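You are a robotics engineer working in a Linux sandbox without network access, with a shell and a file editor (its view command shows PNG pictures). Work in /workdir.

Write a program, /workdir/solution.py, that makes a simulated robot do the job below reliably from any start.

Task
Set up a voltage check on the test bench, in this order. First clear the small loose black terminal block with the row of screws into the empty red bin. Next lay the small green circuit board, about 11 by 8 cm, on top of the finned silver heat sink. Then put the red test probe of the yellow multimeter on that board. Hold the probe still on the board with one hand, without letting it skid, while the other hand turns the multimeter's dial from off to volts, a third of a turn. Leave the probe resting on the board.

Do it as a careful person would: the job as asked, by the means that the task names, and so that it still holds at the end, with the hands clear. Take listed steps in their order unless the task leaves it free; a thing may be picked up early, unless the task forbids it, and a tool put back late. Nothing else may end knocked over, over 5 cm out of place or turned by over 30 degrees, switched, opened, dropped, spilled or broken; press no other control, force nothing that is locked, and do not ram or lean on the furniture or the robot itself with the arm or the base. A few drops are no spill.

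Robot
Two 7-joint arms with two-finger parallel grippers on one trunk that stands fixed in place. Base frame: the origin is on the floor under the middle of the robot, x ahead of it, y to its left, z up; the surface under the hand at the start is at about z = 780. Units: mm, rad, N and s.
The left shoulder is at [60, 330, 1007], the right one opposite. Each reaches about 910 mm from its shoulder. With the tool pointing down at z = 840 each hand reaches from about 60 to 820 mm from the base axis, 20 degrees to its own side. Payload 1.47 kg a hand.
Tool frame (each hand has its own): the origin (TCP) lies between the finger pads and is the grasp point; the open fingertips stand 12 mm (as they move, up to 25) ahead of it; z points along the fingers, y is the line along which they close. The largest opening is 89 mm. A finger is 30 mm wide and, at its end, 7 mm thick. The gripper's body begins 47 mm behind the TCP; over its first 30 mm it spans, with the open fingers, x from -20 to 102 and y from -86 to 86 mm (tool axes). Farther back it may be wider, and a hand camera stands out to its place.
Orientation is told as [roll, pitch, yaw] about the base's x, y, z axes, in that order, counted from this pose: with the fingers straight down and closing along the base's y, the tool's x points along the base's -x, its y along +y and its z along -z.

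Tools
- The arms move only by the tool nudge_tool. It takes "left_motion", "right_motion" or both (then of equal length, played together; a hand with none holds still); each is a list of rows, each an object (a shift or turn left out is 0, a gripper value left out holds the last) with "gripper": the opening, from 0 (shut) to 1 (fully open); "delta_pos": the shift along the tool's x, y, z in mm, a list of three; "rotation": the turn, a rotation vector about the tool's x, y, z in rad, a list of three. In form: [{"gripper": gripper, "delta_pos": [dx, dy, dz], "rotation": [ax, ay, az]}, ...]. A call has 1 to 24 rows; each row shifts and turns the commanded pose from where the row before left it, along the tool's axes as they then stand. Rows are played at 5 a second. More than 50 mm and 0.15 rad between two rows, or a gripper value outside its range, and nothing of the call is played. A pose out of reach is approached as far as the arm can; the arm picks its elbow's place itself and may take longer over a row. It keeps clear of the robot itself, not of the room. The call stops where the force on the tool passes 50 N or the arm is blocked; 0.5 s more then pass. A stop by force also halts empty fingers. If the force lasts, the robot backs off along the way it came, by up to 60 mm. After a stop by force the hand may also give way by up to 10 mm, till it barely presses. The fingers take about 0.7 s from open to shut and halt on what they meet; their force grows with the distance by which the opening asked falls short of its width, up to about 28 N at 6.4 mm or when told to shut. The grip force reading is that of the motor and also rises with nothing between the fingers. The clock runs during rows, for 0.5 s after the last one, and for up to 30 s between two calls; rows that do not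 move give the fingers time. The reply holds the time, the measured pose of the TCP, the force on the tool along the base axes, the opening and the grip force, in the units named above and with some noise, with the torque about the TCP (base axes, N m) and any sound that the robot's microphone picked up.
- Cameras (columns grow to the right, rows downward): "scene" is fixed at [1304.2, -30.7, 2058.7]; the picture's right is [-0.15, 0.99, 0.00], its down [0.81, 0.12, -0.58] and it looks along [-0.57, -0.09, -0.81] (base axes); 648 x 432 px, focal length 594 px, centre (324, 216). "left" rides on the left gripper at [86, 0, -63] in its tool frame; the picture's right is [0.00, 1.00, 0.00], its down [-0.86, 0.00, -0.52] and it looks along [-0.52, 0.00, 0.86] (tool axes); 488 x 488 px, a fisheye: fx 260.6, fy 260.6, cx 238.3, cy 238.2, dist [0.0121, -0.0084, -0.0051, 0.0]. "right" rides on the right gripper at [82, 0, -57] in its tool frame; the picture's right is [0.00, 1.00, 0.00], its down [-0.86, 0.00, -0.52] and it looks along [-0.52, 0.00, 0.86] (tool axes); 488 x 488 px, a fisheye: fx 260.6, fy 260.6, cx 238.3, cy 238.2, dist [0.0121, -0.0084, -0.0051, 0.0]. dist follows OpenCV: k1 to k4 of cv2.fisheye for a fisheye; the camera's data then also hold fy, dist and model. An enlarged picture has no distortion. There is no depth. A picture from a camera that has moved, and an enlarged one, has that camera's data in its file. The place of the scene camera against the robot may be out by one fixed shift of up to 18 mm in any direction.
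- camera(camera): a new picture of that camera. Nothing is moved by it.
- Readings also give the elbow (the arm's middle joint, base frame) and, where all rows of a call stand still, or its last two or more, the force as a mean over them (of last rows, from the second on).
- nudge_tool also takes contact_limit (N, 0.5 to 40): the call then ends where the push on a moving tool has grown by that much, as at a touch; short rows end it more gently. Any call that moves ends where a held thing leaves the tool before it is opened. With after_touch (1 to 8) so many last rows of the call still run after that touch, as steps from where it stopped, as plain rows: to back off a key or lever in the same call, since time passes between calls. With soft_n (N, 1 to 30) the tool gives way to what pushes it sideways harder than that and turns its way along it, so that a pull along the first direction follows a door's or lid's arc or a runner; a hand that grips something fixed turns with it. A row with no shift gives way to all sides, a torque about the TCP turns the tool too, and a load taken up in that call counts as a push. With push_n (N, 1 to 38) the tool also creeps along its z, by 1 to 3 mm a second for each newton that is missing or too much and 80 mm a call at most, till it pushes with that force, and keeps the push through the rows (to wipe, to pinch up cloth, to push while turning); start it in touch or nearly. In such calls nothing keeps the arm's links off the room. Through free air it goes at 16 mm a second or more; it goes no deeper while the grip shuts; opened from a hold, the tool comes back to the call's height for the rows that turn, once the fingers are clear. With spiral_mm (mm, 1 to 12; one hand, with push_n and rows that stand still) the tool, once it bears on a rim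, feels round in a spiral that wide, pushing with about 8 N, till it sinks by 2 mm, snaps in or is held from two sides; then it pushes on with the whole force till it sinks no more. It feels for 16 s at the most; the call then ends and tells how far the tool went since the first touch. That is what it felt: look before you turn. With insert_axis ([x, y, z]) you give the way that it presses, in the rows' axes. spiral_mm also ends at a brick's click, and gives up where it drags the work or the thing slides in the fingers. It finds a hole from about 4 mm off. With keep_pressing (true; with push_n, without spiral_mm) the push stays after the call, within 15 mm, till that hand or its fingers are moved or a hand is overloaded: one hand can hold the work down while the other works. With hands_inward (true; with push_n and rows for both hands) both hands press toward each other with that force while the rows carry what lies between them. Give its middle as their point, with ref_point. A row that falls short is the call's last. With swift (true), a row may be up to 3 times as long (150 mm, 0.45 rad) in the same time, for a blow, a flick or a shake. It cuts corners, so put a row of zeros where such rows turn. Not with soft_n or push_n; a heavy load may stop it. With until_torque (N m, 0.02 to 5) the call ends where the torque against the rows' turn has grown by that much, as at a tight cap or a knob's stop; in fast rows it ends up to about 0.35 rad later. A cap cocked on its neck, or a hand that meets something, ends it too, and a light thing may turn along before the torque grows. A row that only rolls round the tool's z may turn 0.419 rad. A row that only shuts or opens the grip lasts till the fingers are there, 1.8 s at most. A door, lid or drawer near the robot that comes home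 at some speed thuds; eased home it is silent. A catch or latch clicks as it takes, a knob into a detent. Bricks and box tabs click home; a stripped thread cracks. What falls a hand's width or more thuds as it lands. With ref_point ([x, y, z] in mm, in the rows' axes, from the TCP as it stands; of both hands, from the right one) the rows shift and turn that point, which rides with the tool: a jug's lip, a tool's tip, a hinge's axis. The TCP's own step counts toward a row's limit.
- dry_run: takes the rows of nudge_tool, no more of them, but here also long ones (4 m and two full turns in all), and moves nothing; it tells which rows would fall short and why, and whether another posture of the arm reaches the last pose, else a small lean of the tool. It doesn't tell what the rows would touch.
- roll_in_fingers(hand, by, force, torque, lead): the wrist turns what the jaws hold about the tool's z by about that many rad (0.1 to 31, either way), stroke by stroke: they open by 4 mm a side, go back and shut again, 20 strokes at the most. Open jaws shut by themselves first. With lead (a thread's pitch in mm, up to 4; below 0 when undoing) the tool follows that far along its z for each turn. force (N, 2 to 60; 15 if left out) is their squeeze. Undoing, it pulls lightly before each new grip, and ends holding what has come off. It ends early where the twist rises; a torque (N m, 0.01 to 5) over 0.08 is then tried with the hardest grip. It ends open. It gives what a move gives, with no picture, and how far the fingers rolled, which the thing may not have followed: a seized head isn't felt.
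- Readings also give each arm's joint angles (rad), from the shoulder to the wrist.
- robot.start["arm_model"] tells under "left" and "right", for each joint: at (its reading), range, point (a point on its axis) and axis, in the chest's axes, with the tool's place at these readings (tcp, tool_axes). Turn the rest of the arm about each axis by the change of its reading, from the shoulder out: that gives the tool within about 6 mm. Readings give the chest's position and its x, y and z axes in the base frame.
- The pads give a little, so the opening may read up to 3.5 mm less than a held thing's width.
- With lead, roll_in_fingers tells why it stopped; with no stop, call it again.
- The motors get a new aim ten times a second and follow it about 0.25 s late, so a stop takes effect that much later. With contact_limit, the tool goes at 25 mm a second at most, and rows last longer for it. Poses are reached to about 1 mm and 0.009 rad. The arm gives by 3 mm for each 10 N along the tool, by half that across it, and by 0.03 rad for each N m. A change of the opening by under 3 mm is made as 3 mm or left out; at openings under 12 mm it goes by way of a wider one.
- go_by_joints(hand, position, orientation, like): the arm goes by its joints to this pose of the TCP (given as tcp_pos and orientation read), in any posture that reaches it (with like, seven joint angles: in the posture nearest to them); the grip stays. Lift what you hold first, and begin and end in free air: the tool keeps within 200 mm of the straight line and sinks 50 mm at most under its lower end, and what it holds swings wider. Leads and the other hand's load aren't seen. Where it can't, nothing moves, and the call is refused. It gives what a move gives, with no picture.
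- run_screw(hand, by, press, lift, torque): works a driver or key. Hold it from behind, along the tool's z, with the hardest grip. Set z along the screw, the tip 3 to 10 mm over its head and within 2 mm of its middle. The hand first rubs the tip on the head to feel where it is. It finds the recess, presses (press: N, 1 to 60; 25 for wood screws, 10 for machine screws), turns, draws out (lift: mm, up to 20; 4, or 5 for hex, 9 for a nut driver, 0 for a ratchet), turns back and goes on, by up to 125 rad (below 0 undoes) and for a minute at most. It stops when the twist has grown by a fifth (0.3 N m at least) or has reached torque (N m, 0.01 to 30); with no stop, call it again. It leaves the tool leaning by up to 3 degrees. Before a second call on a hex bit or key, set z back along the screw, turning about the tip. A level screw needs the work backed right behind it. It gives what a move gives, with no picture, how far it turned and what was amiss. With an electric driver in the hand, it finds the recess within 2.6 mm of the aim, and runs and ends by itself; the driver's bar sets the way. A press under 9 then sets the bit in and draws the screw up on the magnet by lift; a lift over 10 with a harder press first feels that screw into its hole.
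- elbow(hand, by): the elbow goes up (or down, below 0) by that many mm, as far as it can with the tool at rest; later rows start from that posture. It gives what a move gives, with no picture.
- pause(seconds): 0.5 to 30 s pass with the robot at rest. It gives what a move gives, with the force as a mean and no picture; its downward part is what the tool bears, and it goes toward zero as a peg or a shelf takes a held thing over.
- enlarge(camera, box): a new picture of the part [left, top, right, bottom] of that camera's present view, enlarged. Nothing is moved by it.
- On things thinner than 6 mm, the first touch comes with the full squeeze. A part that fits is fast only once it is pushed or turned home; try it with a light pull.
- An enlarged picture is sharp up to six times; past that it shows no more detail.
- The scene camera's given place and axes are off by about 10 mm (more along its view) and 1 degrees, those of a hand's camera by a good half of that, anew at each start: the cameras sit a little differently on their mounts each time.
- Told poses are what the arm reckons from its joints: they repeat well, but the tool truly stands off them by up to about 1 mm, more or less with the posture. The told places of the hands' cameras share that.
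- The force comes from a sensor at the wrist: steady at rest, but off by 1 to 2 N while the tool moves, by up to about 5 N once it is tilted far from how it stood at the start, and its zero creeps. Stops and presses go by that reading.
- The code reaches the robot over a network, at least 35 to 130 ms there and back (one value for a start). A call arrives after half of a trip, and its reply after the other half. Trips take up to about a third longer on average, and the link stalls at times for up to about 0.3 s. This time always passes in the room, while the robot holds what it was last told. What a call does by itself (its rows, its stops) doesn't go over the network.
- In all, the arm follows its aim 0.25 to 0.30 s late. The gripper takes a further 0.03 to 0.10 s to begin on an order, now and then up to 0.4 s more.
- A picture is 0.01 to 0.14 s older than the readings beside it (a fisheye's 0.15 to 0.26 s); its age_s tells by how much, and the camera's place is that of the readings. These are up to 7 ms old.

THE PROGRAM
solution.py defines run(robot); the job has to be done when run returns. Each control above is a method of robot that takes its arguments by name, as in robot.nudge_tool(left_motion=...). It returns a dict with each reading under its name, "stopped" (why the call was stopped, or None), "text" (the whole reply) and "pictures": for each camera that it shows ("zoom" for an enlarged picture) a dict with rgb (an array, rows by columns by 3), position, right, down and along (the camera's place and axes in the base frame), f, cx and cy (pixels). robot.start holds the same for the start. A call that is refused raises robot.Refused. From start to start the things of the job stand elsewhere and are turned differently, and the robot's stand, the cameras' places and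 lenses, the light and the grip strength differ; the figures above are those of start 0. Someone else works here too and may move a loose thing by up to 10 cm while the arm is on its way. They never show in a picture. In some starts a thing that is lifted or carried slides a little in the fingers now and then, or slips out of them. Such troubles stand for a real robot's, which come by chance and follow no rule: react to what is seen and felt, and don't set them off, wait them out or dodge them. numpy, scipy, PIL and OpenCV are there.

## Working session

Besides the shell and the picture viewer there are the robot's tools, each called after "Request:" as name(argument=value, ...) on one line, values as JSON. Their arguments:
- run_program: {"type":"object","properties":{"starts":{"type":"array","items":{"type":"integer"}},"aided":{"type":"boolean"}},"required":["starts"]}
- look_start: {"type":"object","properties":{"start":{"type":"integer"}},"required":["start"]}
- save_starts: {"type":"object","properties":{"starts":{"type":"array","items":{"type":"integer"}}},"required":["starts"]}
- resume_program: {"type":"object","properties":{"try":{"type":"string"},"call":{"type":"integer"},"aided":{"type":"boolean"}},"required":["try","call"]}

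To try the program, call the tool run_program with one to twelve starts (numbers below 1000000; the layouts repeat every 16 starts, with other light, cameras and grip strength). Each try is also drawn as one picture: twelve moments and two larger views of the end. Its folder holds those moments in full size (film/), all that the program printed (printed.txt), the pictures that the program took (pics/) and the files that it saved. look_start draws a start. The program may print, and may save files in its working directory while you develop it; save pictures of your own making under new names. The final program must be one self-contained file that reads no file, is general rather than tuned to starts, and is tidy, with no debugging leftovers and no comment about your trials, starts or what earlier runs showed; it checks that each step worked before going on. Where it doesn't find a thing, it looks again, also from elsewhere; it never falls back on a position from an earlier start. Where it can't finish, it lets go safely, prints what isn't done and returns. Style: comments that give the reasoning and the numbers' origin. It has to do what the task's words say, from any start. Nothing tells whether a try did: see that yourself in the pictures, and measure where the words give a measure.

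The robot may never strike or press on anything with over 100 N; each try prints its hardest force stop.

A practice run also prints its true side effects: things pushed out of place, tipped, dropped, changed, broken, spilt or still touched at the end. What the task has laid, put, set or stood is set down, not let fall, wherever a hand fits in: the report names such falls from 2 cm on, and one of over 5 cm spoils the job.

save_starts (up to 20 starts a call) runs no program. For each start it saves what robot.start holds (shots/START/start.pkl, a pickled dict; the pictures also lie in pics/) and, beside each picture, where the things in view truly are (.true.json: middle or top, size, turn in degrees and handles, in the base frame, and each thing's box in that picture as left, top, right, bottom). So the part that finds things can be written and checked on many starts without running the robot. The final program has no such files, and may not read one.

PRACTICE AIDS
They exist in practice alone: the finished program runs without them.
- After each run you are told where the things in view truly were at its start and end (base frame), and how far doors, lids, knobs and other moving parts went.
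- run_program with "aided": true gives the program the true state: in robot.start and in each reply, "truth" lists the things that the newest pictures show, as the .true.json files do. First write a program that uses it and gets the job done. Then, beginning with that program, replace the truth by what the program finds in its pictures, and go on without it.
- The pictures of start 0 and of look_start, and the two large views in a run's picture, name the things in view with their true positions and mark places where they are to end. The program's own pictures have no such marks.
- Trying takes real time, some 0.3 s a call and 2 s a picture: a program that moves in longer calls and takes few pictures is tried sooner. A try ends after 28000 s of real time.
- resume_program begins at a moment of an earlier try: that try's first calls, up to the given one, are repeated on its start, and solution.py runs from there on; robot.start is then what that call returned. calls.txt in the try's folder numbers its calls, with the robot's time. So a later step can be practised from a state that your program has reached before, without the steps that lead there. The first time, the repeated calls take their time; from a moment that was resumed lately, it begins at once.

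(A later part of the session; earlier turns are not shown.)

```bash
cd /workdir && cat src/f_arm.py src/g_plan.py
```

```text
# ----------------------------------------------------------------------------- moving an arm

STILL = {"delta_pos": [0, 0, 0]}  # a row that doesn't move
FINGERS_DOWN = np.diag([-1.0, 1.0, -1.0])  # the tool's axes at zero roll, pitch and yaw


class Setback(Exception):
    """A step went wrong; it may be tried again."""


@dataclass(frozen=True)
class Pose:
    """A pose of the TCP. `lean` tips the fingers toward the side of the camera, which raises
    the camera and draws the wrist back the other way; `roll` tips the closing line."""
    place: np.ndarray
    yaw: float
    lean: float = 0.0
    roll: float = 0.0

    @cached_property
    def axes(self):
        return rotation(self.yaw, self.lean, self.roll) @ FINGERS_DOWN

    def moved(self, shift):
        return replace(self, place=self.place + shift)

    def at_height(self, z):
        return self.moved((z - self.place[2]) * UP)

    def hand(self, opening):
        return self.place + hand_surface(opening) @ self.axes.T


class Arm:
    """One arm with its hand and camera. Each move starts from the measured pose, so errors don't add up."""

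    def __init__(self, robot, hand):
        self.robot, self.hand, self.reply = robot, hand, robot.start
        self.side = 1 if hand == "left" else -1
        self.price = 1.0 if hand == "left" else 0.0  # the right hand is on the side of the bin and the sink
        self.shoulder = np.array([60.0, 330.0 * self.side, 1007.0])
        self.home = Pose(np.array([460.0, 350.0 if hand == "left" else -480.0, 1060.0]), 60 * self.side)
        self.mount, self.calibrated = np.zeros(6), False
        self.last_view = None
        self.grip = None  # how it holds its load, while it has one

    def read(self, name):
        return np.array(self.reply[f"{self.hand}_{name}"], float)

    @property
    def pose(self):
        return Pose(self.read("tcp_pos"), *np.degrees(self.read("orientation"))[::-1])

    @property
    def opening(self):
        return float(self.read("opening"))

    def bearing(self, pose):
        x, y, _ = pose.place - self.shoulder
        return np.degrees(np.arctan2(y, x))

    def twist(self, pose):
        """The yaw counted outward from the arm's own plane. The last joint allows 5 to 355
        with the elbow up, and some 30 less as the elbow swings out."""
        return self.side * (pose.yaw - self.bearing(pose)) % 360

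    def yaw_change(self, start, goal):
        """The turn between two poses, the way round that the last joint allows."""
        return self.side * (self.twist(goal) - self.twist(start)) + self.bearing(goal) - self.bearing(start)

    def strain(self, pose):
        """The cost of coming near the arm's limits, endless beyond them. By the arm model the
        wrist lies 247 mm behind the TCP and 76 mm off its axis, and gets 649 mm from the shoulder."""
        way = pose.place - 247 * pose.axes[:, 2] - self.shoulder
        along = way @ pose.axes[:, 2]
        stretch = np.hypot(np.sqrt(way @ way - along ** 2) - 76, along)
        off_middle = abs(self.twist(pose) - 175)
        if stretch > 640 or off_middle > 150:
            return np.inf
        return 1.5 * ramp(stretch, 605, 640) + 0.5 * ramp(off_middle, 125, 150)

    def overlooking(self, place, twist):
        """A high pose within reach from which the camera looks down on `place`."""
        pose = Pose(np.array([place[0], place[1], 1010.0]), 0, 15)
        pose = replace(pose, yaw=self.bearing(pose) + self.side * np.clip(twist, 50, 280))
        while self.strain(pose) > 1 and np.linalg.norm(pose.place - self.shoulder) > 500:
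            pose = pose.moved(-10 * direction(self.bearing(pose)))
        return pose

    def shape(self, pose, opening):
        """Points on the hand and its load."""
        return np.vstack([pose.hand(opening)] + ([outline(self.grip.load(pose))] if self.grip else []))

    def between(self, start, goal, step, swing=8):
        """Poses on the straight way to `goal`, at most `step` mm and `swing` degrees apart."""
        shift = goal.place - start.place
        turn = np.array([self.yaw_change(start, goal), goal.lean - start.lean, goal.roll - start.roll])
        count = max(1, int(np.ceil(max(np.linalg.norm(shift) / step, np.linalg.norm(turn) / swing))))
        return [Pose(start.place + t * shift, *(t * turn + (start.yaw, start.lean, start.roll)))
                for t in np.arange(1, count + 1) / count]

    def rows(self, goals, step, swing=8):
        rows, last = [], self.pose
        for goal in goals:
            for pose in self.between(last, goal, step, swing):
                rows.append({"delta_pos": ((pose.place - last.place) @ last.axes).tolist(),
                             "rotation": Rotation.from_matrix(last.axes.T @ pose.axes).as_rotvec().tolist()})
                last = pose
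        return rows

    def play(self, rows, **options):
        """Plays rows in calls of 24; tells why it stopped, if it did."""
        for first in range(0, len(rows), 24):
            self.reply = self.robot.nudge_tool(**{f"{self.hand}_motion": rows[first:first + 24]}, **options)
            if "left the tool" in (self.reply["stopped"] or ""):
                raise Setback(f"something slipped from the {self.hand} hand")
            if self.reply["stopped"]:
                return self.reply["stopped"]
        return None

    def can_reach(self, *goals):
        reply = self.robot.dry_run(**{f"{self.hand}_motion": self.rows(goals, 250, 60)[:24]})
        return "fall short" not in reply["text"]

    def go(self, *goals, opening=None, step=45):
        """Moves through free air; a last still row lets the lagging arm settle."""
        rows = self.rows(goals, step) + [STILL]
        if opening is not None:
            rows[0]["gripper"] = opening / FULL_OPENING
        stopped = self.play(rows)
        if not stopped and np.linalg.norm(self.pose.place - goals[-1].place) > 2.5:
            stopped = self.play(self.rows(goals[-1:], step) + [STILL])
        if stopped or np.linalg.norm(self.pose.place - goals[-1].place) > 8:
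            raise Setback(f"the {self.hand} arm didn't get where it should ({stopped or 'out of reach'})")

    def feel(self, goal, step):
        """Moves slowly, till 4 N (twice the moving sensor's error) are met; tells whether they were."""
        return bool(self.play(self.rows([goal], step), contact_limit=4))

    def set_fingers(self, opening):
        self.play([{"gripper": opening / FULL_OPENING}, STILL, STILL])

    def unfold(self):
        """Takes the arm home with its elbow up, where all joints are far from their ends."""
        try:
            self.reply = self.robot.go_by_joints(hand=self.hand, position=self.home.place.tolist(),
                                                 orientation=[0, 0, np.radians(self.home.yaw)],
                                                 like=[0, -0.2, 0, 1.9, 0, 1.5, -2.1])
        except self.robot.Refused:
            self.go(self.home)

    def park(self):
        """Up and home. The elbow drifts outward as the arm works; from there a long reach
        would run the shoulder's first joint to its end, so it is put back."""
        if np.linalg.norm(self.pose.place - self.home.place) > 10:
            self.go(self.pose.at_height(max(self.pose.place[2], 1000)), self.home)
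            if abs(self.read("joint angles")[2]) > 0.5:
                self.unfold()

    def view(self, picture, with_load=False):
        """A picture of its camera; the load is masked out unless it is asked for."""
        pose = self.pose
        masked = self.grip.load(pose) if self.grip and not with_load else None
        return View(picture, self.mount, pose.place, pose.axes, self.opening, masked)

    def look(self, with_load=False):
        self.last_view = self.view(self.robot.camera(camera=self.hand)["pictures"][self.hand], with_load)
        return self.last_view

    def look_closely(self, point):
        """An enlarged picture of 100 px around a point of the last one; it is sharp up to six times."""
        view = self.last_view
        column, row = np.clip(view.project(point), 50, min(view.rgb.shape[:2]) - 50).astype(int).tolist()
        box = [column - 50, row - 50, column + 50, row + 50]
        return self.view(self.robot.enlarge(camera=self.hand, box=box)["pictures"]["zoom"])


# ----------------------------------------------------------------------------- choosing grips and places

PAD = 30.0  # a finger's width


@dataclass(frozen=True)
class Grip:
    """A way to hold a kind of thing: the hand's yaw against its heading, the hand's lean, how
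    far from its middle the pads sit, and the room that the open jaws leave it. With a `skew`
    the hand comes down askew, to fit a tight place, and the jaws swing the thing into line.
    With `slack` it follows a leaning thing's roll only part way, to keep the wrist in reach.
    It is `raised` where the fingers can't get all the way down. `moved` tells how far the thing
    has since tipped about the pads (degrees), and slid along them and down."""
    kind: Kind
    turn: float
    lean: float = 0.0
    shift: float = 0.0
    spare: float = 22.0
    skew: float = 0.0
    slack: float = 0.0
    raised: float = 0.0
    moved: tuple = (0.0, 0.0, 0.0)

    @property
    def width(self):
        return self.kind.size[0 if self.turn % 180 == 90 else 1]

    @property
    def span(self):
        """How much of the opening the thing takes up before the jaws shut."""
        skew = np.radians(abs(self.skew))
        return self.width / np.cos(skew) + PAD * np.tan(skew)

    @property
    def opening(self):
        return min(FULL_OPENING, round(self.span + self.spare))

    @property
    def release(self):
        """The opening that lets the thing go; by then it lies in line."""
        return replace(self, skew=0).opening

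    @property
    def price(self):
        """Upright, square, central grips with room to spare hold best."""
        return (abs(self.lean) / 25 + abs(self.skew) / 15 + self.slack / 10 + abs(self.shift) / 35
                + (22 - self.opening + self.span) / 15)

    @property
    def sole(self):
        """The fingers' height above the thing's foot; less on a thin thing, to get past its widest part."""
        return min(4, self.kind.size[2] / 4) + self.raised

    @property
    def sag(self):
        """How much lower the thing may come to hang and still be held. It can slide to the pads' ends,
        and it tips the more, the less it is balanced on them; the probe's lead pulls it right down."""
        reach = np.abs(np.dot(self.kind.box, direction(self.turn)) - self.shift).max()
        tip = 90 if self.kind is PROBE else min(90, 10 + abs(self.lean) + 2 * abs(self.shift))
        return self.kind.size[2] - self.sole + min(65, reach * np.sin(np.radians(tip)))

    @property
    def pads(self):
        """The point between the pads, in the thing's frame."""
        return self.shift * direction(self.turn) + self.kind.size[2] / 2 * UP

    @cached_property
    def contact(self):
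        """Where the pads' touch begins and ends at half the thing's height, counted from the
        TCP the way that the fingers lean. Leaning pads reach down with one corner only."""
        lean, depth = np.radians(abs(self.lean)), self.kind.size[2] / 2 - self.sole
        first = tip_ahead(self.width) * np.sin(lean) - PAD / 2 * np.cos(lean) - depth * np.tan(lean)
        return first, first + min(PAD / np.cos(lean), 2 * depth / max(np.sin(2 * lean), 1e-9))

    @property
    def overlap(self):
        """How much of the pads' touch lies on the thing."""
        touch = np.ptp(self.contact)
        return min(touch, touch / 2 + self.kind.size[1 if self.turn % 180 == 90 else 0] / 2 - abs(self.shift))

    @cached_property
    def offset(self):
        """The TCP in the thing's frame."""
        lean = np.radians(abs(self.lean))
        height = self.sole + tip_ahead(self.width) * np.cos(lean) + PAD / 2 * np.sin(lean)
        taken = (self.shift + np.sign(self.lean) * np.mean(self.contact)) * direction(self.turn) + height * UP
        tipping = self.axes @ rotation(self.turn, self.lean).T
        return self.pads + tipping @ (taken - self.pads) + self.moved[1] * direction(self.turn) + self.moved[2] * UP

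    @cached_property
    def axes(self):
        """The hand's turn against the thing."""
        return rotation(self.turn, self.lean + self.moved[0])

    def pose(self, thing):
        """The hand's pose while it holds `thing`."""
        return Pose(thing.world(self.offset), *angles(thing.axes @ self.axes))

    def load(self, pose):
        """Where the thing is while the hand holds it at `pose`."""
        axes = pose.axes @ FINGERS_DOWN @ self.axes.T
        return Thing(self.kind, pose.place - axes @ self.offset, *angles(axes))

    def taking(self, thing):
        """The hand's pose to take `thing`, which will swing about the pads by the skew."""
        axes = thing.axes @ rotation(self.skew, 0, -np.clip(thing.roll, -self.slack, self.slack))
        return self.pose(Thing(self.kind, thing.world(self.pads) - axes @ self.pads, *angles(axes)))

    def as_seen(self, pose, view, looks):
        """The grip as a picture shows it, if that fits clearly better than the grip as it was."""
        def rated(moved, template):
            return template.rate(replace(self, moved=tuple(moved)).load(pose), [view])

        wide, narrow = Template(looks, [2, 4]), Template(looks, [1, 2, 3])
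        rough = max(product(range(-70, 71, 7), (-6, 0, 6), (0, 6, 12, 18)), key=lambda moved: rated(moved, wide).match)
        moved = climb(lambda moved: rated(moved, narrow).match, np.array(rough, float), [3, 2, 2])
        old, new = rated(self.moved, narrow), rated(moved, narrow)
        return replace(self, moved=tuple(moved)) if new.likeness > looks.least and new.match > old.match + 0.15 else self

    def tangle(self, thing):
        """The cost of getting the thing's lead between the jaws, or less so under a finger.
        A pinched lead springs out and flicks the thing along, and one that passes between
        the fingers winds round them. Beyond the thing's ends it has room."""
        if thing.lead is None:
            return 0.0
        pads = replace(thing, foot=thing.world(self.pads))
        harm = np.where(np.abs(thing.local(thing.lead)[:, 0]) < self.kind.size[0] / 2 + 2, 0.25, 0.02)
        costs = []
        for skew in {0, self.skew}:
            along, across, _ = np.abs(replace(pads, heading=thing.heading + skew).local(thing.lead)).T
            costs.append(harm @ (ramp(along, PAD / 2 + 6, PAD / 2 - 2) * ramp(across, self.opening / 2 + 12, self.width / 2 + 5)))
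        return min(8.0, max(costs))

    def holds(self, opening):
        """The pads give, so the reading may be 3.5 mm short; a little more for noise."""
        return abs(opening - self.width) < 5

    def holds_alone(self, opening):
        """A reading over the width means that something else is pinched too. Slack adds 1 mm for each 6 degrees."""
        return self.holds(opening) and opening < self.width + self.kind.leeway + self.slack / 6


@cache
def grips(kind):
    """All grips that leave 5 mm a side and get a fair part of the pads on the thing, cheapest first."""
    choices = product((0, 90, 180, 270), (-20, -10, 0, 10, 17, 24, 30, 36), (0, -12, 12, -24, 24, -34, 34, -43, 43, -48, 48),
                      (22, 12), (0, -15, 15, -30, 30), {0, 15 * kind.tips[1]})
    every = [Grip(kind, *choice) for choice in choices]
    return sorted((grip for grip in every if grip.opening - grip.span >= 10 and grip.overlap >= min(kind.size[2] * 0.6, 20)),
                  key=lambda grip: grip.price)


def outline(thing):
    return thing.world(box_surface(*thing.kind.box, 8))


@dataclass(frozen=True)
class Plan:
    cost: float
    arm: Arm
    grip: Grip
    goal: Thing


def hand_cost(arm, pose, opening, relief):
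    """The cost of having the hand at a pose, and of looking down at that place from above."""
    strain = max(arm.strain(pose), arm.strain(pose.moved(90 * UP)))
    return strain if np.isinf(strain) else strain + relief.crowding(pose.hand(opening))


def roomiest(goals, relief):
    """The best 200 goals once the room for the thing itself is priced in.
    A goal is a pair of a price and the thing as it would lie there."""
    goals = [(price + relief.crowding(outline(goal) + 12 * UP), goal) for price, goal in goals]
    return sorted(goals, key=lambda pair: pair[0])[:200]


def rank_goals(arm, grip, start, goals, relief):
    """Plans for setting a thing down that is held with the hand at `start`, cheapest first."""
    plans = []
    for price, goal in goals:
        end = grip.pose(goal)
        cost = price + hand_cost(arm, end, grip.release, relief) + abs(arm.yaw_change(start, end)) / 250
        plans.append(Plan(cost, arm, grip, goal))
    return sorted(plans, key=lambda plan: plan.cost)


def best_picks(arms, thing, relief, failed=()):
    """Cost, arm and grip of the 40 cheapest ways to take `thing`.
    Grips cost extra near the `failed` poses, at which the hand didn't get hold."""
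    picks, least = [], np.inf
    for grip, arm in product(grips(thing.kind), arms):
        if grip.price > least + 4:
            break
        pose = grip.taking(thing)
        cost = arm.price + grip.price + grip.tangle(thing) + hand_cost(arm, pose, grip.opening, relief)
        cost += sum(2 * ramp(np.linalg.norm(old.place - pose.place), PAD, 0) for old in failed
                    if abs(wrap(old.yaw - pose.yaw, 180)) < 10)
        picks.append((cost, arm, grip))
        least = min(least, cost)
    return sorted(picks, key=lambda pick: pick[0])[:40]


def best_plans(arms, thing, goals, relief, failed):
    """The ten cheapest ways to take `thing` and set it down at one of the goals."""
    goals, plans = roomiest(goals, relief), []
    for cost, arm, grip in best_picks(arms, thing, relief, failed):
        if cost >= min((plan.cost for plan in plans), default=np.inf) + 1:
            break
        start = grip.taking(thing)
        for plan in rank_goals(arm, grip, start, goals, relief)[:2]:
            # A goal's heading also tells the way round to it; the other way would wind a lead about the fingers.
            wound = abs(arm.yaw_change(start, grip.pose(plan.goal)) - plan.goal.heading + thing.heading) > 180
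            plans.append(replace(plan, cost=cost + plan.cost + 3 * (wound and thing.kind is PROBE)))
    return sorted((plan for plan in plans if np.isfinite(plan.cost)), key=lambda plan: plan.cost)[:10]


def best_drag(arm, thing, relief, front_edge):
    """Cost, first pose and shift for drawing a thing by its top, with shut fingers, to where they have
    room beside it. It may graze what it touches now. The probe would roll, so it goes lengthwise only."""
    low, high = thing.kind.box
    core = thing.world(box_surface(low + (4, 4, 8), high - (4, 4, 0), 8))
    poses = [Pose(thing.world((x, 0, high[2])) + tip_ahead(0) * UP, thing.heading + turn)
             for x, turn in product((0, -25, 25), range(0, 360, 90))]
    start = min(poses, key=lambda pose: hand_cost(arm, pose, 0, relief))

    def cost(shift):
        end = replace(thing, foot=thing.foot + shift)
        if end.foot[0] < front_edge + 50 or any(relief.depths(core + t * shift)[0] > 0 for t in np.linspace(0.2, 1, 9)):
            return np.inf
        room = min(grip.price + hand_cost(arm, grip.pose(end), grip.opening, relief) for grip in grips(thing.kind)[:12])
        brushing = max(hand_cost(arm, start.moved(t * shift), 0, relief) for t in np.linspace(0, 1, 5))
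        return room + brushing + np.linalg.norm(shift) / 50

    turns = range(0, 360, 180 if thing.kind is PROBE else 15)
    shift = min((way * direction(thing.heading + turn) for way in range(20, 121, 20) for turn in turns), key=cost)
    return cost(shift), start, shift


def in_bin(things):
    """Places for the block on the bin's floor, the nearer its middle the better."""
    home = things[BIN]
    return [(np.hypot(x / 2, y) / 40, Thing(BLOCK, home.world((x, y, BIN_FLOOR)), home.heading + turn))
            for x, y, turn in product((-50, -25, 0, 25, 50), (-30, -15, 0, 15, 30), range(0, 360, 30))]


def on_sink(things):
    """Places for the board: centred on the sink, and better along it than across."""
    sink = things[SINK]
    return [(turn % 180 / 45, Thing(BOARD, sink.world((0, 0, SINK.size[2])), sink.heading + turn))
            for turn in range(0, 360, 90)]


def on_board(things):
    """Places for the probe, centred on the board. Its lead comes up over the bench's edge from
    the meter's side; with its rear end pointing there, the lead's pull can't roll or swing it."""
    board = things[BOARD]
    middle = board.world((0, 0, BOARD.size[2]))
    trailing = trailing_heading(things, middle)
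    return [(abs(turn) / 200, Thing(PROBE, middle - PROBE.nose / 4 * direction(trailing + turn), trailing + turn))
            for turn in range(-120, 121, 15)]


def trailing_heading(things, place):
    """The heading at which the probe would trail its lead at that place. It is counted on from
    the present one so that the rear end swings toward the side where the lead now runs."""
    probe = things[PROBE]
    ways = [place - things[METER].world((-200, -100, 0))]
    if probe.lead is not None and len(probe.lead):
        back = probe.world((-PROBE.size[0] / 2, 0, 0)) - probe.lead
        ways.insert(0, back[np.linalg.norm(back, axis=1).argmax()])
    heading = probe.heading
    for x, y, _ in ways:
        heading += wrap(np.degrees(np.arctan2(y, x)) - heading)
    return heading


def on_bench(things, kind, front_edge):
    """Places on the bare bench, well behind its edge, that the right hand reaches upright."""
    places = [np.array([x, y, BENCH]) for x, y in product(np.arange(front_edge + 80, 700, 40), range(-480, 40, 40))]
    if kind is PROBE:
        return [(abs(turn) / 200, Thing(kind, place, trailing_heading(things, place) + turn))
                for place, turn in product(places, range(-60, 61, 30))]
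    return [(0.0, Thing(kind, place, heading)) for place, heading in product(places, range(0, 360, 60))]
```

```bash
cd /workdir && cat src/h_job.py
```

```text
# ----------------------------------------------------------------------------- the job

ATTEMPTS = 12  # for each step
HOVER = 100.0  # a look from this far above a grip shows the thing whole, with 100 mm around it

# Between them, these poses (x, y, z, yaw, lean) show all that the hands reach, from all sides.
SURVEY = {"left": [(430, 150, 1040, 10, 15), (520, 40, 1020, 70, 15), (660, 130, 1020, 165, 25), (520, 280, 1020, 260, 15)],
          "right": [(420, -480, 1040, -35, 15), (430, -170, 1040, 0, 15), (560, -200, 1020, -90, 15), (700, -340, 1020, -180, 25)]}
RESTS_ON = {BLOCK: (BOARD, SINK), BOARD: (SINK,), PROBE: (BOARD, SINK), BIN: (), SINK: (), METER: ()}
DIAL = Kind("dial", (39, 39, 24))  # stands on the meter's face
OFF = 120.0  # the dial's off mark lies a third of a turn anticlockwise from V
DRAG = 6.0  # N on a thing's top; the pads grip it better than the bench does
PRESS = 4.0  # N on the held probe: many times its lead's pull, and gentle on the board


def pointer_angle(view, meter):
    """Degrees from V, anticlockwise, of the white line on the dial; None if it doesn't show.
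    The line runs from 3 to 15 mm off the dial's axis. Its own slant is the surer measure."""
    flat = Grid((-18, -18), (18, 18), 0.25)
    top = meter.world(flat.at(METER.size[2] + DIAL.size[2]) + (DIAL_OFFSET, 0, 0))
    light = cv2.GaussianBlur(view.sample(view.rgb.min(-1).astype(np.float32), top), (0, 0), 1.5)
    # Sheen on the knob is broad; the line is what an opening by 5 mm takes away.
    line = (light - ndimage.grey_opening(light, 21)) * (np.linalg.norm(flat.xy, axis=-1) < 17)
    blobs, count = ndimage.label(line > 0.5 * line.max())
    points = flat.xy[blobs == 1 + np.argmax(ndimage.sum(line, blobs, range(1, count + 2)))]
    if len(points) < 50:
        return None
    spreads, axes = np.linalg.eigh(np.cov(points.T))
    outward = axes[:, 1] @ points.mean(0)
    if not (2.2 < np.sqrt(spreads[1]) < 5 and spreads[1] > 5 * spreads[0] and abs(outward) > 4):
        return None
    x, y = axes[:, 1] * np.sign(outward)
    return float(np.degrees(np.arctan2(y, x)))


def around(place, radius=140):
    """Where to seek a thing that was at this place: someone may have moved it by 100 mm."""
    return Grid(place[:2] - radius, place[:2] + radius, 2.5)


class Job:
    """The steps of the job, and what is known of the bench as they go."""

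    def __init__(self, robot):
        self.robot = robot
        self.arms = self.left, self.right = Arm(robot, "left"), Arm(robot, "right")
        self.first_views = [arm.view(robot.start["pictures"][arm.hand]) for arm in self.arms]
        self.asides = cycle((0, 50, -50, 25, -25))
        self.things = {}
        self.clutter = None
        self.failed = []  # poses at which a hand didn't get hold
        self.dropped = set()  # kinds that left the hand without being set down
        self.at_volts = False

    # ---- looking

    def survey(self):
        """Pictures of the whole bench from both hands. Each survey stands a little aside from the last."""
        views, aside = [], next(self.asides)
        for arm in self.arms:
            self.other(arm).park()
            arm.park()
            own = []
            for x, y, z, yaw, lean in SURVEY[arm.hand]:
                arm.go(Pose(np.array([x, y + aside, z], float), yaw, lean), opening=FULL_OPENING)
                own.append(arm.look())
            if not arm.calibrated:
                arm.calibrated = calibrate(own, Grid((300, -750), (950, 480), 1.25))
            views += own
        return views

    def get_bearings(self):
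        """Calibrates the cameras, finds the job's things and maps what else is in the way."""
        for arm in self.arms:
            arm.unfold()
        views = self.survey()
        if not (self.left.calibrated and self.right.calibrated):
            raise Setback("a hand's camera doesn't show its fingers clearly")
        missing = [kind.name for kind in RESTS_ON if kind not in self.things and not self.discover(kind, views)]
        if missing:
            raise Setback("can't find the " + ", ".join(missing))
        views, self.first_views = views + self.first_views, []
        self.clutter = Clutter(views)
        for view in views:
            self.clutter.carve(view, self.things.values())

    def ground(self, kind, place):
        """The height at which a thing of this kind would come to rest at that place."""
        return max([BENCH] + [thing.top for base, thing in self.things.items()
                              if base in RESTS_ON[kind] and thing.covers(place, 0)])

    def spot(self, kind, views, grid):
        """Seeks a thing in the pictures, on the bench and on all that it may lie on; notes it if found."""
        known = [self.things[kind].foot[2]] if kind in self.things else []
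        levels = {BENCH, *known, *(self.things[base].top for base in RESTS_ON[kind] if base in self.things and known)}
        found = [thing for level in levels for thing in search(kind, views, grid, level)
                 if thing.match > kind.least and level in (self.ground(kind, thing.foot), *known)]
        if found:
            self.things[kind] = best_first(found)[0]
        return bool(found)

    def spot_fallen(self, kind, views, place):
        """The same for a thing that fell at that place. It may lean, or have tumbled some way off the bin's rim."""
        found = [search_fallen(looks, views, around(place, 220)) for looks in (kind, FALLEN_BLOCK) if looks == kind]
        thing = max(found, key=lambda thing: thing.match / thing.kind.least)
        ground = self.ground(kind, thing.foot)
        leans = np.hypot(thing.pitch, thing.roll) > 8 or thing.foot[2] > ground + 8  # less may be the fit's error
        if not (leans and any(kind.tips)):
            thing = refine(thing.laid(ground), views)
        if thing.match <= thing.kind.least:
            return False
        self.things[kind] = thing
        if thing.foot[2] == BENCH and not self.in_place(kind):
            self.dropped.discard(kind)  # it lies flat on the bench, as it did at the start
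        return True

    def discover(self, kind, views):
        """Seeks a thing all over the bench. Where no likeness is good enough from afar,
        a hand looks straight down on the best ones."""
        if self.spot(kind, views, AREA):
            return True
        for guess in search(kind, views, AREA, BENCH):
            arm = self.left if guess.foot[1] > 0 else self.right
            self.other(arm).park()
            arm.go(arm.overlooking(guess.foot, 180))
            if self.spot(kind, [arm.look()], around(guess.foot)):
                return True
        return False

    def find(self, kind, arm):
        """Finds a thing anew: from where the hand is, then from higher up and from several sides,
        then all over the bench. One picture doesn't tell how a fallen thing lies."""
        last, views = self.things[kind].foot, []
        for twist in (None, arm.twist(arm.pose), 180, 90, 270):
            if twist is not None:
                self.travel(arm, arm.overlooking(last, twist))
            views.append(arm.look())
            if kind not in self.dropped and self.spot(kind, views[-1:], around(last)):
                break
        else:
            if not self.spot_fallen(kind, views, last):
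                if arm.grip or self.other(arm).grip or not self.discover(kind, self.survey()):
                    raise Setback(f"can't find the {kind.name}")
                return self.things[kind]
        self.clutter.carve(views[-1], self.lying())
        if kind is PROBE:
            self.things[kind] = replace(self.things[kind], lead=lead_near(self.things[kind], views[-1], self.things[BIN]))
        return self.things[kind]

    def confirm(self, kind, arm, hidden=0.0):
        """Whether a thing still is where it was, as far as the hand leaves it in sight and with
        that share of it `hidden` by other things. Where it shows well, its place is refined."""
        old = self.things[kind]
        new = refine(old, [arm.look()])
        same = (new.seen > 0.25 and new.likeness > (1 - hidden) * old.kind.least
                and np.linalg.norm(new.foot - old.foot) < 8 and abs(new.heading - old.heading) < 8)
        if same and new.seen > 0.6 and new.likeness > 0.75 * old.likeness:
            self.things[kind] = new
        return same

    def lying(self, but=None):
        """The known things that aren't in a hand."""
        held = [arm.grip.kind for arm in self.arms if arm.grip]
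        return [thing for kind, thing in self.things.items() if kind is not but and kind not in held]

    def relief(self, but=None):
        return self.clutter.relief(self.lying(but))

    # ---- moving

    def other(self, arm):
        return self.right if arm is self.left else self.left

    def travel(self, arm, goal, opening=None):
        """Goes straight, but rises over what is in the way. A load goes just high enough to clear that
        if it sags, so that it wouldn't fall far. The hand ends above the goal if anything is within
        6 mm there: that part has to be felt."""
        relief, start = self.relief(), arm.pose
        step, headroom = (25, arm.grip.sag) if arm.grip else (45, 35)
        last = round(arm.opening if opening is None else opening)
        goal = goal.moved(max(0, relief.depths(arm.shape(goal, last))[2]) * UP)
        way = [start] + arm.between(start, goal, step)
        widest = max(round(arm.opening), last)
        needed = [pose.place[2] + max(0, relief.depths(arm.shape(pose, widest))[-1] + headroom) for pose in way]
        needed = ndimage.maximum_filter1d(needed, 3)  # a row early and late, as the arm cuts corners
        heights = np.minimum(np.maximum.accumulate(needed), np.maximum.accumulate(needed[::-1])[::-1])
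        arm.go(*(pose.at_height(z) for pose, z in zip(way, heights)), goal, opening=opening, step=step)

    def close_on(self, arm, grip, thing):
        """Lowers the open hand around a thing, feeling for anything in the way, and shuts it."""
        pose, normal = grip.taking(thing), thing.axes[:, 2]
        arm.go(pose.moved((arm.pose.place[2] - pose.place[2]) / normal[2] * normal))
        if arm.feel(pose, 4):
            # The tips sink as they shut. They may shut above what they met, if 6 mm of them stay on the thing.
            grip = replace(grip, raised=(arm.pose.place - pose.place) @ normal + tip_ahead(grip.width) - tip_ahead(grip.opening))
            if grip.sole > thing.kind.size[2] - 6:
                raise Setback(f"the hand met something on its way down to the {thing.kind.name}")
            arm.go(grip.taking(thing))
        arm.set_fingers(0)
        if not grip.holds_alone(arm.opening):
            arm.set_fingers(grip.opening)
            raise Setback(f"the fingers missed the {thing.kind.name}, or got something else with it")
        arm.grip = grip

    def take(self, arm, grip):
        """Grips a thing, after a last look from just above it."""
        kind = grip.kind
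        thing = self.things[kind]
        self.failed.append(grip.taking(thing))  # till it has worked
        self.travel(arm, grip.taking(thing).moved((kind.size[2] + 25) * thing.axes[:, 2]), grip.opening)
        if not self.confirm(kind, arm, hidden=0.4):
            raise Setback(f"the {kind.name} isn't seen where it was")
        self.close_on(arm, grip, self.things[kind])
        self.failed.pop()

    def lift(self, arm):
        """Takes the load off its ground, and draws it out sideways if something overhangs it."""
        arm.go(arm.pose.moved(8 * UP), step=4)
        relief, start = self.relief(), arm.pose

        def cost(shift):
            end = start.moved(shift)
            brushing = max(relief.crowding(pose.hand(round(arm.opening))) for pose in arm.between(start, end, 10))
            return relief.crowding(outline(arm.grip.load(end)) + 20 * UP) + brushing + np.linalg.norm(shift) / 40

        if relief.depths(outline(arm.grip.load(start)) + 20 * UP)[1] > 0:
            shift = min([0 * UP] + [way * direction(heading) for way in range(20, 121, 20) for heading in range(0, 360, 20)], key=cost)
            if arm.feel(start.moved(shift), 5):
                raise Setback(f"the {arm.grip.kind.name} is caught")

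    def set_down(self, arm, goal):
        """Looks how the load sits in the fingers by now, and tilts the hand to suit. Lowers it
        onto its place till it is felt to bear, and only then lets go."""
        self.travel(arm, arm.grip.pose(goal).moved((arm.grip.sag + 12) * UP))
        arm.grip = arm.grip.as_seen(arm.pose, arm.look(with_load=True), self.things[goal.kind].kind)
        pose = arm.grip.pose(goal)
        self.travel(arm, pose.moved(25 * UP))
        touched = arm.feel(pose.moved(-8 * UP), 2)
        if not arm.grip.holds(arm.opening):
            raise Setback(f"the {goal.kind.name} slipped out")
        if not touched or arm.pose.place[2] > pose.place[2] + 20:
            raise Setback(f"the {goal.kind.name} doesn't come to rest at the height it should")
        self.dropped.discard(goal.kind)
        self.let_go(arm)

    def let_go(self, arm):
        """Opens the hand, notes where its load should now lie, and rises to look at it."""
        grip, arm.grip = arm.grip, None
        thing = grip.load(arm.pose)
        self.things[grip.kind] = thing.laid(self.ground(grip.kind, thing.foot))
        arm.set_fingers(grip.release)
        arm.go(arm.pose.moved(30 * UP), step=10)
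        arm.go(arm.pose.at_height(max(arm.pose.place[2], grip.pose(self.things[grip.kind]).place[2] + HOVER)))

    def drag_clear(self, arm, kind):
        """Draws a thing out of a place where the fingers have no room for it; tells whether there was need and a way."""
        thing, relief = self.things[kind], self.relief(but=kind)
        tightness = best_picks([arm], thing, relief, self.failed)[0][0]
        if tightness < 6:  # less is within the margins of the map
            return False
        cost, start, shift = best_drag(arm, thing, relief, self.clutter.front_edge)
        if cost > tightness - 1:
            return False
        self.travel(arm, start.moved(25 * UP), 0)
        if not arm.feel(start.moved(-8 * UP), 2) or arm.pose.place[2] > start.place[2] + 12:
            raise Setback(f"the top of the {kind.name} isn't felt where it should be")
        arm.play([STILL] * 4 + arm.rows([arm.pose.moved(shift)], 6) + [STILL], push_n=DRAG)
        self.things[kind] = replace(thing, foot=thing.foot + shift)
        arm.go(arm.pose.moved(HOVER * UP))
        return True

    def recover(self, arm):
        """After a setback: puts a load down on free bench, and gets the hand clear."""
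        if arm.grip and arm.grip.holds(arm.opening):
            try:
                relief = self.relief()
                spots = [(price + np.linalg.norm(goal.foot - arm.pose.place) / 200, goal)
                         for price, goal in on_bench(self.things, arm.grip.kind, self.clutter.front_edge)]
                self.set_down(arm, rank_goals(arm, arm.grip, arm.pose, roomiest(spots, relief), relief)[0].goal)
            except Setback:
                if arm.grip and arm.grip.holds(arm.opening):
                    arm.feel(arm.pose.at_height(BENCH), 4)
        if arm.grip:
            self.dropped.add(arm.grip.kind)
            self.let_go(arm)
        elif arm.pose.place[2] < BENCH + 130:
            arm.go(arm.pose.at_height(BENCH + 130))

    # ---- putting one thing on another

    def first_workable(self, plans, thing):
        """The first of these plans that the robot itself finds within reach, or None."""
        for plan in plans:
            start, end = plan.grip.taking(thing), plan.grip.pose(plan.goal)
            self.other(plan.arm).park()
            if plan.arm.can_reach(start.moved(90 * UP), start, start.moved(90 * UP), end.moved(90 * UP), end):
                return plan
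        return None

    def plan_move(self, kind, goals, arms):
        """Plans a move, and tells whether it is direct. Where no one grip suits both ends,
        it plans a stop on free bench instead."""
        thing, relief = self.things[kind], self.relief(but=kind)
        plan = self.first_workable(best_plans(arms, thing, goals(self.things), relief, self.failed), thing)
        bar = plan.cost - 2 if plan else np.inf  # both halves of the way have to be clearly better
        if bar > 3:
            stops = best_plans(arms, thing, on_bench(self.things, kind, self.clutter.front_edge), relief, self.failed)
            stop = self.first_workable([stop for stop in stops if stop.cost < bar], thing)
            if stop and any(onward.cost < bar for onward in
                            best_plans(self.arms, stop.goal, goals({**self.things, kind: stop.goal}), relief, ())):
                return stop, False
        if not plan:
            del self.things[kind]  # it may be a mere likeness, so it is sought anew
            self.clutter = None
            raise Setback(f"no hand reaches the {kind.name}")
        return plan, True

    def aim(self, arm, base, goals, goal):
        """Stops above the goal and checks that its base hasn't moved. The board would hide the sink,
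        so it stops its own length short: best on the side away from the camera, but never out over the bench's edge."""
        for _ in range(3):
            pose, old = arm.grip.pose(goal), self.things[base]
            ways = [BOARD.size[0] * (base is SINK) * direction(pose.yaw + turn) for turn in sorted(range(-120, 121, 15), key=abs)]
            short = next(way for way in ways if way[0] >= min(0, self.clutter.front_edge + 70 - goal.foot[0]))
            self.travel(arm, pose.moved(short + (old.top + arm.grip.sag + 12 - goal.foot[2]) * UP))
            if not self.confirm(base, arm):
                self.find(base, arm)
            new = self.things[base]
            if new.foot[2] != old.foot[2]:
                break
            if np.linalg.norm(new.foot - old.foot) < 20 and abs(wrap(new.heading - old.heading, base.period)) < 10:
                return replace(goal, foot=goal.foot + new.foot - old.foot)
            relief = self.relief()
            plan = rank_goals(arm, arm.grip, arm.pose, roomiest(goals(self.things), relief), relief)[0]
            if plan.cost > 6:
                break
            goal = plan.goal
        raise Setback(f"the {base.name} was moved to where this grip can't follow")

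    def move(self, kind, base, goals):
        """Moves a thing onto or into its base, and looks where it has come to lie."""
        # The plan from afar tells from where to look; the plan after that look is the one to follow.
        plan, direct = self.plan_move(kind, goals, self.arms)
        for _ in range(3):
            arm, old = plan.arm, self.things[kind]
            self.travel(arm, plan.grip.taking(old).moved(HOVER * UP), plan.grip.opening)
            moved = np.linalg.norm(self.find(kind, arm).foot - old.foot) > 15
            plan, direct = self.plan_move(kind, goals, self.arms if moved else [arm])
            if not moved:
                break
        arm = plan.arm
        # What fell into its place is set down anew, where the hand has room for that.
        if self.in_place(kind) and (kind not in self.dropped or plan.cost > 4):
            self.dropped.discard(kind)
            return
        if self.drag_clear(arm, kind):
            return
        self.take(arm, plan.grip)
        self.lift(arm)
        self.set_down(arm, self.aim(arm, base, goals, plan.goal) if direct else plan.goal)
        if base is not SINK:  # which the board now hides
            self.find(base, arm)
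        self.find(kind, arm)

    def in_place(self, kind):
        """Whether a thing was last seen, and not just supposed, where the job wants it."""
        thing, sink, board, probe = (self.things[key] for key in (kind, SINK, BOARD, PROBE))
        if kind is BLOCK:
            there = self.things[BIN].covers(outline(thing), 0).all()
        elif kind is BOARD:
            # Once the probe is on it, a board that still lies on the sink is left alone.
            laden = probe.foot[2] >= board.top and board.covers(probe.foot, 0)
            there = thing.foot[2] == sink.top and (laden or np.linalg.norm((thing.foot - sink.foot)[:2]) < 15)
        else:
            there = thing.foot[2] == board.top and board.covers(thing.foot, -18)
        return there and thing.match > 0

    # ---- the voltage check

    def hold_probe(self):
        """The right hand grips the probe as it lies on the board, clear of its lead."""
        arm = self.right
        self.left.park()

        def best_grip():
            probe, relief = self.things[PROBE], self.relief(but=PROBE)
            return min((grip for grip in grips(PROBE) if not grip.lean and not grip.skew),
                       key=lambda grip: (grip.price + grip.tangle(probe) + hand_cost(arm, grip.pose(probe), grip.opening, relief)
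                                         + abs(arm.yaw_change(arm.pose, grip.pose(probe))) / 250))

        grip = best_grip()
        self.travel(arm, grip.pose(self.things[PROBE]).moved(HOVER * UP), grip.opening)
        self.find(PROBE, arm)
        if not self.in_place(PROBE):
            raise Setback("the probe has left the board")
        self.take(arm, best_grip())

    def probe_is_held(self):
        """Whether the right hand still has the probe, at the height of the board."""
        arm = self.right
        arm.reply = self.robot.pause(seconds=0.5)
        return arm.grip.holds(arm.opening) and abs(arm.grip.load(arm.pose).foot[2] - self.things[BOARD].top) < 4

    def read_dial(self):
        """Looks at the meter from above; returns its dial as a thing that points the way its white line does."""
        arm = self.left
        for twist in (200, 160, 240, 120):
            old = self.things[METER]
            above = Pose(old.world((DIAL_OFFSET, 0, METER.size[2] + DIAL.size[2] + HOVER)), 0)
            self.travel(arm, replace(above, yaw=arm.bearing(above) + twist), Grip(DIAL, 0).opening)
            meter = self.find(METER, arm)
            foot = meter.world((DIAL_OFFSET, 0, METER.size[2]))
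            angle = pointer_angle(arm.look_closely(foot + DIAL.size[2] * UP), meter)
            if angle is not None and np.linalg.norm(meter.foot - old.foot) < 30:
                return Thing(DIAL, foot, meter.heading + angle), angle
        raise Setback("can't read the dial")

    def dial_grip(self, dial, turn):
        """The knob is round, so any grip will do whose whole turn is clear and within the wrist's range."""
        arm, relief = self.left, self.relief()

        def cost(grip):
            start, end = grip.pose(dial), grip.pose(replace(dial, heading=dial.heading + turn))
            if abs(arm.yaw_change(start, end) - turn) > 1:
                return np.inf
            return (max(hand_cost(arm, pose, grip.opening, relief) for pose in [start] + arm.between(start, end, 99, 20))
                    + abs(arm.yaw_change(arm.pose, start)) / 250)

        return min((Grip(DIAL, heading) for heading in range(0, 360, 15)), key=cost)

    def turn_dial(self):
        """Turns the dial from off till its line is seen to point at V, with the probe held all the while.
        A turn that was broken off begins again from off. The meter is loose and may turn along a little."""
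        arm, from_off = self.left, False
        for _ in range(6):
            dial, angle = self.read_dial()
            from_off = from_off or abs(angle - OFF) < 20
            if not self.probe_is_held():
                raise Setback("the probe isn't held any more")
            if from_off and abs(angle) < 5:
                return
            turn = (0 if from_off else OFF - 5) - angle
            grip = self.dial_grip(dial, turn)
            self.travel(arm, grip.pose(dial).moved((DIAL.size[2] + 25) * UP), grip.opening)
            if not self.confirm(METER, arm):
                continue
            self.close_on(arm, grip, replace(dial, foot=self.things[METER].world((DIAL_OFFSET, 0, METER.size[2]))))
            arm.grip = None  # the dial is no load to carry
            try:
                arm.go(replace(arm.pose, yaw=arm.pose.yaw + turn))
            finally:
                arm.set_fingers(grip.opening)
        raise Setback("the dial doesn't settle at V")

    def switch_to_volts(self):
        """Presses the probe onto the board with the right hand for as long as the left one is at the dial."""
        arm = self.right
        self.hold_probe()
        resting = arm.pose
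        try:
            if arm.play([STILL] * 10, push_n=PRESS, keep_pressing=True) or not self.probe_is_held():
                raise Setback("the probe doesn't bear on the board")
            self.turn_dial()
            self.at_volts = True
        finally:
            # The press goes first, or the opening fingers would land on the board and drag it.
            # The arm's aim lies deeper than its reading by its give, 0.3 mm for each newton.
            arm.play(arm.rows([resting.moved(0.3 * PRESS * UP)], 1) + [STILL])
            self.let_go(arm)
        self.find(PROBE, arm)

    # ---- the whole

    def to_do(self):
        """The steps that aren't done, in their order, each with the way to do it."""
        def settled(kind):
            return self.clutter and self.in_place(kind) and kind not in self.dropped

        steps = [("find the things on the bench", self.clutter, self.get_bearings),
                 ("put the terminal block into the bin", settled(BLOCK), lambda: self.move(BLOCK, BIN, in_bin)),
                 ("lay the board on the heat sink", settled(BOARD), lambda: self.move(BOARD, SINK, on_sink)),
                 ("leave the red probe on the board", settled(PROBE), lambda: self.move(PROBE, BOARD, on_board)),
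                 ("turn the dial to volts while the probe is held", self.at_volts, self.switch_to_volts)]
        return [(name, step) for name, done, step in steps if not done]

    def work(self):
        """Always tries the first step that isn't done, so what has come undone is done again."""
        tries = Counter()
        while self.to_do():
            name, step = self.to_do()[0]
            tries[name] += 1
            if tries[name] > ATTEMPTS:
                raise Setback(f"{ATTEMPTS} tries didn't {name}")
            try:
                step()
            except (Setback, self.robot.Refused) as setback:
                print("Setback:", setback)
                for arm in self.arms:
                    self.recover(arm)
                if tries[name] % 4 == 0:  # other things may have been shifted, which the map doesn't follow
                    self.clutter = None


def run(robot):
    job = Job(robot)
    try:
        job.work()
    except (Setback, robot.Refused) as reason:
        print("Stopped:", reason)
    finally:
        for arm in job.arms:
            try:
                job.recover(arm)
                arm.park()
            except (Setback, robot.Refused) as reason:
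                print(f"The {arm.hand} hand isn't home: {reason}")
    print("Not done: " + "; ".join(name for name, _ in job.to_do()) if job.to_do() else "Done.")
```

```bash
cd /workdir && cat tmp/ed.py && cat build.sh && cat tmp/dbg.py && cat tmp/sum.sh tmp/lg.sh
```

```text
def sub(path, old, new):
    path='/workdir/src/'+[f for f in __import__('os').listdir('/workdir/src') if f.startswith(path)][0]
    s=open(path).read(); assert s.count(old)==1, (path, old[:60], s.count(old)); open(path,'w').write(s.replace(old,new))
def swap(path, start, end, new):
    path='/workdir/src/'+[f for f in __import__('os').listdir('/workdir/src') if f.startswith(path)][0]
    s=open(path).read(); a=s.index(start); b=s.index(end,a) if end else len(s); open(path,'w').write(s[:a]+new+s[b:])
#!/bin/sh
# ./build.sh [dbg] : concatenates src/ into solution.py (dbg appends the tracing)
cd /workdir; cat src/*.py > solution.py
[ "$1" = dbg ] && cat tmp/dbg.py >> solution.py
[ -n "$2" ] && cat "$2" >> solution.py
python3 -c "import ast;ast.parse(open('solution.py').read())"


# ---- development only
import time as _time, json as _json, traceback as _tb, pickle as _pk
_run = run
_LOG = []
def _fmt(v):
    if isinstance(v, Thing):
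        tilt = f" p{v.pitch:.0f} r{v.roll:.0f}" if v.pitch or v.roll else ""
        return f"{v.kind.name.split()[-1]}{'*' if v.kind is FALLEN_BLOCK else ''}({v.foot[0]:.0f},{v.foot[1]:.0f},{v.foot[2]:.0f},{wrap(v.heading):.0f}{tilt} m{v.match:.2f} s{v.seen:.2f})"
    if isinstance(v, Pose): return f"({v.place[0]:.0f},{v.place[1]:.0f},{v.place[2]:.1f},{wrap(v.yaw):.0f},{v.lean:.0f}" + (f",{v.roll:.0f})" if abs(v.roll) > 1.5 else ")")
    if isinstance(v, Grip): return f"G(t{v.turn} l{v.lean} s{v.shift} k{v.skew}{" slack" * (v.slack > 0)} o{v.opening:.0f}{" moved " + str(np.round(v.moved)) if any(v.moved) else ""})"
    if isinstance(v, Plan): return f"P({v.cost:.1f} {v.arm.hand} {_fmt(v.grip)} {_fmt(v.goal)})"
    if isinstance(v, Arm): return v.hand
    if isinstance(v, Kind): return v.name.split()[-1]
    if isinstance(v, (tuple, list)): return "[" + " ".join(_fmt(x) for x in v[:4]) + "]"
    if isinstance(v, (float, np.floating)): return f"{v:.1f}"
    if isinstance(v, (bool, np.bool_, int, str)) or v is None: return str(v)
    return "."
_STATE = dict(n=0, t=0, pics=0, truth={})
_TN = {"terminal block": "terminal block", "circuit board": "control board", "red probe": "test probe", "heat sink": "heat sink", "multimeter": "multimeter", "red bin": "red reject bin"}
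def _true(kind):
    t = _STATE["truth"].get(_TN[kind.name])
    return f"TRUE {t.get('centre', t.get('top'))} {t['yaw']}".replace(".0", "") if t else ""
def _log(s): _LOG.append(f"{_STATE['t']:6.1f} #{_STATE['n']} {s}")
def _trace(cls, name, extra=None):
    f = getattr(cls, name, None)
    if f is None: return
    def g(self, *a, **k):
        try: r = f(self, *a, **k)
        except Exception as e:
            _log(f"{name} {_fmt(a)} !! {e}"); raise
        _log(f"{name} {_fmt(a)} -> {_fmt(r)} {extra(self, a) if extra else ''}")
        return r
    setattr(cls, name, g)
for _n in ("plan_move", "drag_clear", "aim", "lift", "read_dial", "probe_is_held"): _trace(Job, _n)
_trace(Job, "find", lambda s, a: _true(a[0]))
_trace(Arm, "unfold", lambda s, a: s.hand)
_trace(Job, "confirm", lambda s, a: _fmt(_STATE.get("refined")))
_trace(Job, "get_bearings", lambda s, a: " ".join(_fmt(t) for t in s.things.values()))
for _n in ("feel", "set_fingers"): _trace(Arm, _n, lambda s, a: f"{s.hand} at {_fmt(s.pose)} o{s.opening:.1f} F{s.read('ft_force')} j3={s.read('joint angles')[2]:.1f}")
_refine = refine
def refine(*a, **k):
    _STATE["refined"] = r = _refine(*a, **k); return r
_search_fallen = search_fallen
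def search_fallen(kind, views, grid):
    t0 = _time.process_time(); r = _search_fallen(kind, views, grid)
    _log(f"fallen {_fmt(r)} {_true(kind)} cpu {_time.process_time() - t0:.0f}")
    _DUMP.append(dict(call="fallen", kind=kind.name, views=[v.index for v in views], grid=grid.low, found=_plain(r), truth=dict(_STATE["truth"])))
    return r
class _Spy:
    def __init__(self, robot): self._r = robot
    def __getattr__(self, n):
        f = getattr(self._r, n)
        if n in ("start", "Refused"): return f
        def g(**k):
            _STATE["n"] += 1
            r = f(**k); _STATE["t"] = r.get("t", _STATE["t"]) or _STATE["t"]
            if n in ("camera", "enlarge"):
                _STATE["pics"] += 1; _log(f"picture {_STATE['pics']} {n} {k.get('camera')}")
                for t in r.get("truth") or []:
                    if not (t["name"] == "test probe" and t.get("yaw") == -85): _STATE["truth"][t["name"]] = t
            if r.get("stopped") and "changed by as much" not in r["stopped"]: _log("STOP " + r["stopped"])
            if n == "dry_run" and "fall short" in r["text"]: _log("DRY " + r["text"][:200])
            for line in r["text"].splitlines():
                if "sound" in line.lower() or "heard" in line.lower(): _log("SOUND " + line[:150])
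            return r
        return g
_DUMP, _VIEWS = [], []
def _plain(t): return (t.kind.name, t.foot, t.heading, t.pitch, t.roll, t.match, t.seen, t.lead)
_view = Arm.view
def _keep_view(self, picture, *a):
    v = _view(self, picture, *a); v.index = len(_VIEWS)
    _VIEWS.append(dict(n=_STATE["n"], hand=self.hand, pic={k: x for k, x in picture.items() if k != "rgb"}, png=cv2.imencode(".png", v.rgb)[1], mount=v.mount, tcp=v.tcp, R=v.tool_axes, opening=v.opening, load=v.load and _plain(v.load), grip=self.grip and {**{k: x for k, x in vars(self.grip).items() if k in Grip.__dataclass_fields__}, "kind": self.grip.kind.name}, truth=dict(_STATE["truth"])))
    return v
Arm.view = _keep_view
def _dumping(name):
    f = getattr(Job, name)
    def g(self, kind, *a, **k):
        try: return f(self, kind, *a, **k)
        finally:
            d = dict(call=name, n=_STATE["n"], kind=kind.name, things=[_plain(t) for t in self.things.values()], truth=dict(_STATE["truth"]))
            if name == "plan_move":
                d["heights"] = (self.relief(but=kind).grown[..., 0] - BENCH).astype(np.uint8); d["edge"] = self.clutter.front_edge
            else: d["views"] = [a[0].last_view.index]
            _DUMP.append(d)
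    setattr(Job, name, g)
for _n in ("plan_move", "find", "confirm"): _dumping(_n)
def run(robot):
    try: _run(_Spy(robot))
    except Exception: print(_tb.format_exc()[-900:])
    finally:
        open("log.txt", "w").write("\n".join(_LOG) + "\n"); print(f"t={_STATE['t']:.0f} calls={_STATE['n']} pics={_STATE['pics']} cpu={_time.process_time():.0f}")
        _pk.dump((_DUMP, _VIEWS), open("dump.pkl", "wb"))
_best_drag = best_drag
def best_drag(*a):
    t0 = _time.process_time(); r = _best_drag(*a); _log(f"best_drag {_fmt(r)} {r[2].round()} cpu {_time.process_time() - t0:.1f}"); return r
_as_seen = Grip.as_seen
def _seen(self, pose, view, looks):
    g = _as_seen(self, pose, view, looks); t = _STATE["truth"].get(_TN[self.kind.name]); L = g.load(pose)
    off = t and ((np.array(t["centre"]) - L.world((13 * (L.kind is PROBE), 0, L.kind.size[2] / 2))) @ L.axes).round()
    _log(f"as_seen {_fmt(g)} off {off}"); return g
Grip.as_seen = _seen
#!/bin/sh
# sum.sh RUNPREFIX : setbacks and odd events per start
for d in /workdir/runs/$1*; do echo "$(basename $d): $(grep -c 'STOP' $d/log.txt) stops; $(grep -h 'confirm \[sink' $d/log.txt | sed -e 's/.* m\([0-9.]*\) s\([0-9.]*\).*/\1\/\2/' | tr '\n' ' ') touch $(grep -h 'feel \[.* 2\] -> True' $d/log.txt | sed -e 's/.*feel \[([-0-9]*,[-0-9]*,\([0-9.]*\),.*at ([-0-9]*,[-0-9]*,\([0-9.]*\),.*/\1 \2/' | awk '{printf "%.0f ", $2-$1-8}')"; done
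#!/bin/sh
# lg.sh RUN_DIR FROM_PATTERN [TO_PATTERN]
grep -v picture runs/$1/log.txt | sed -e 's/ m0.00 s0.00//g; s/ \. / /g; s/-> None //; s/ j3=.*//' | cut -c1-${W:-170} | sed -n "/$2/,/${3:-zzzzzz}/p"
```

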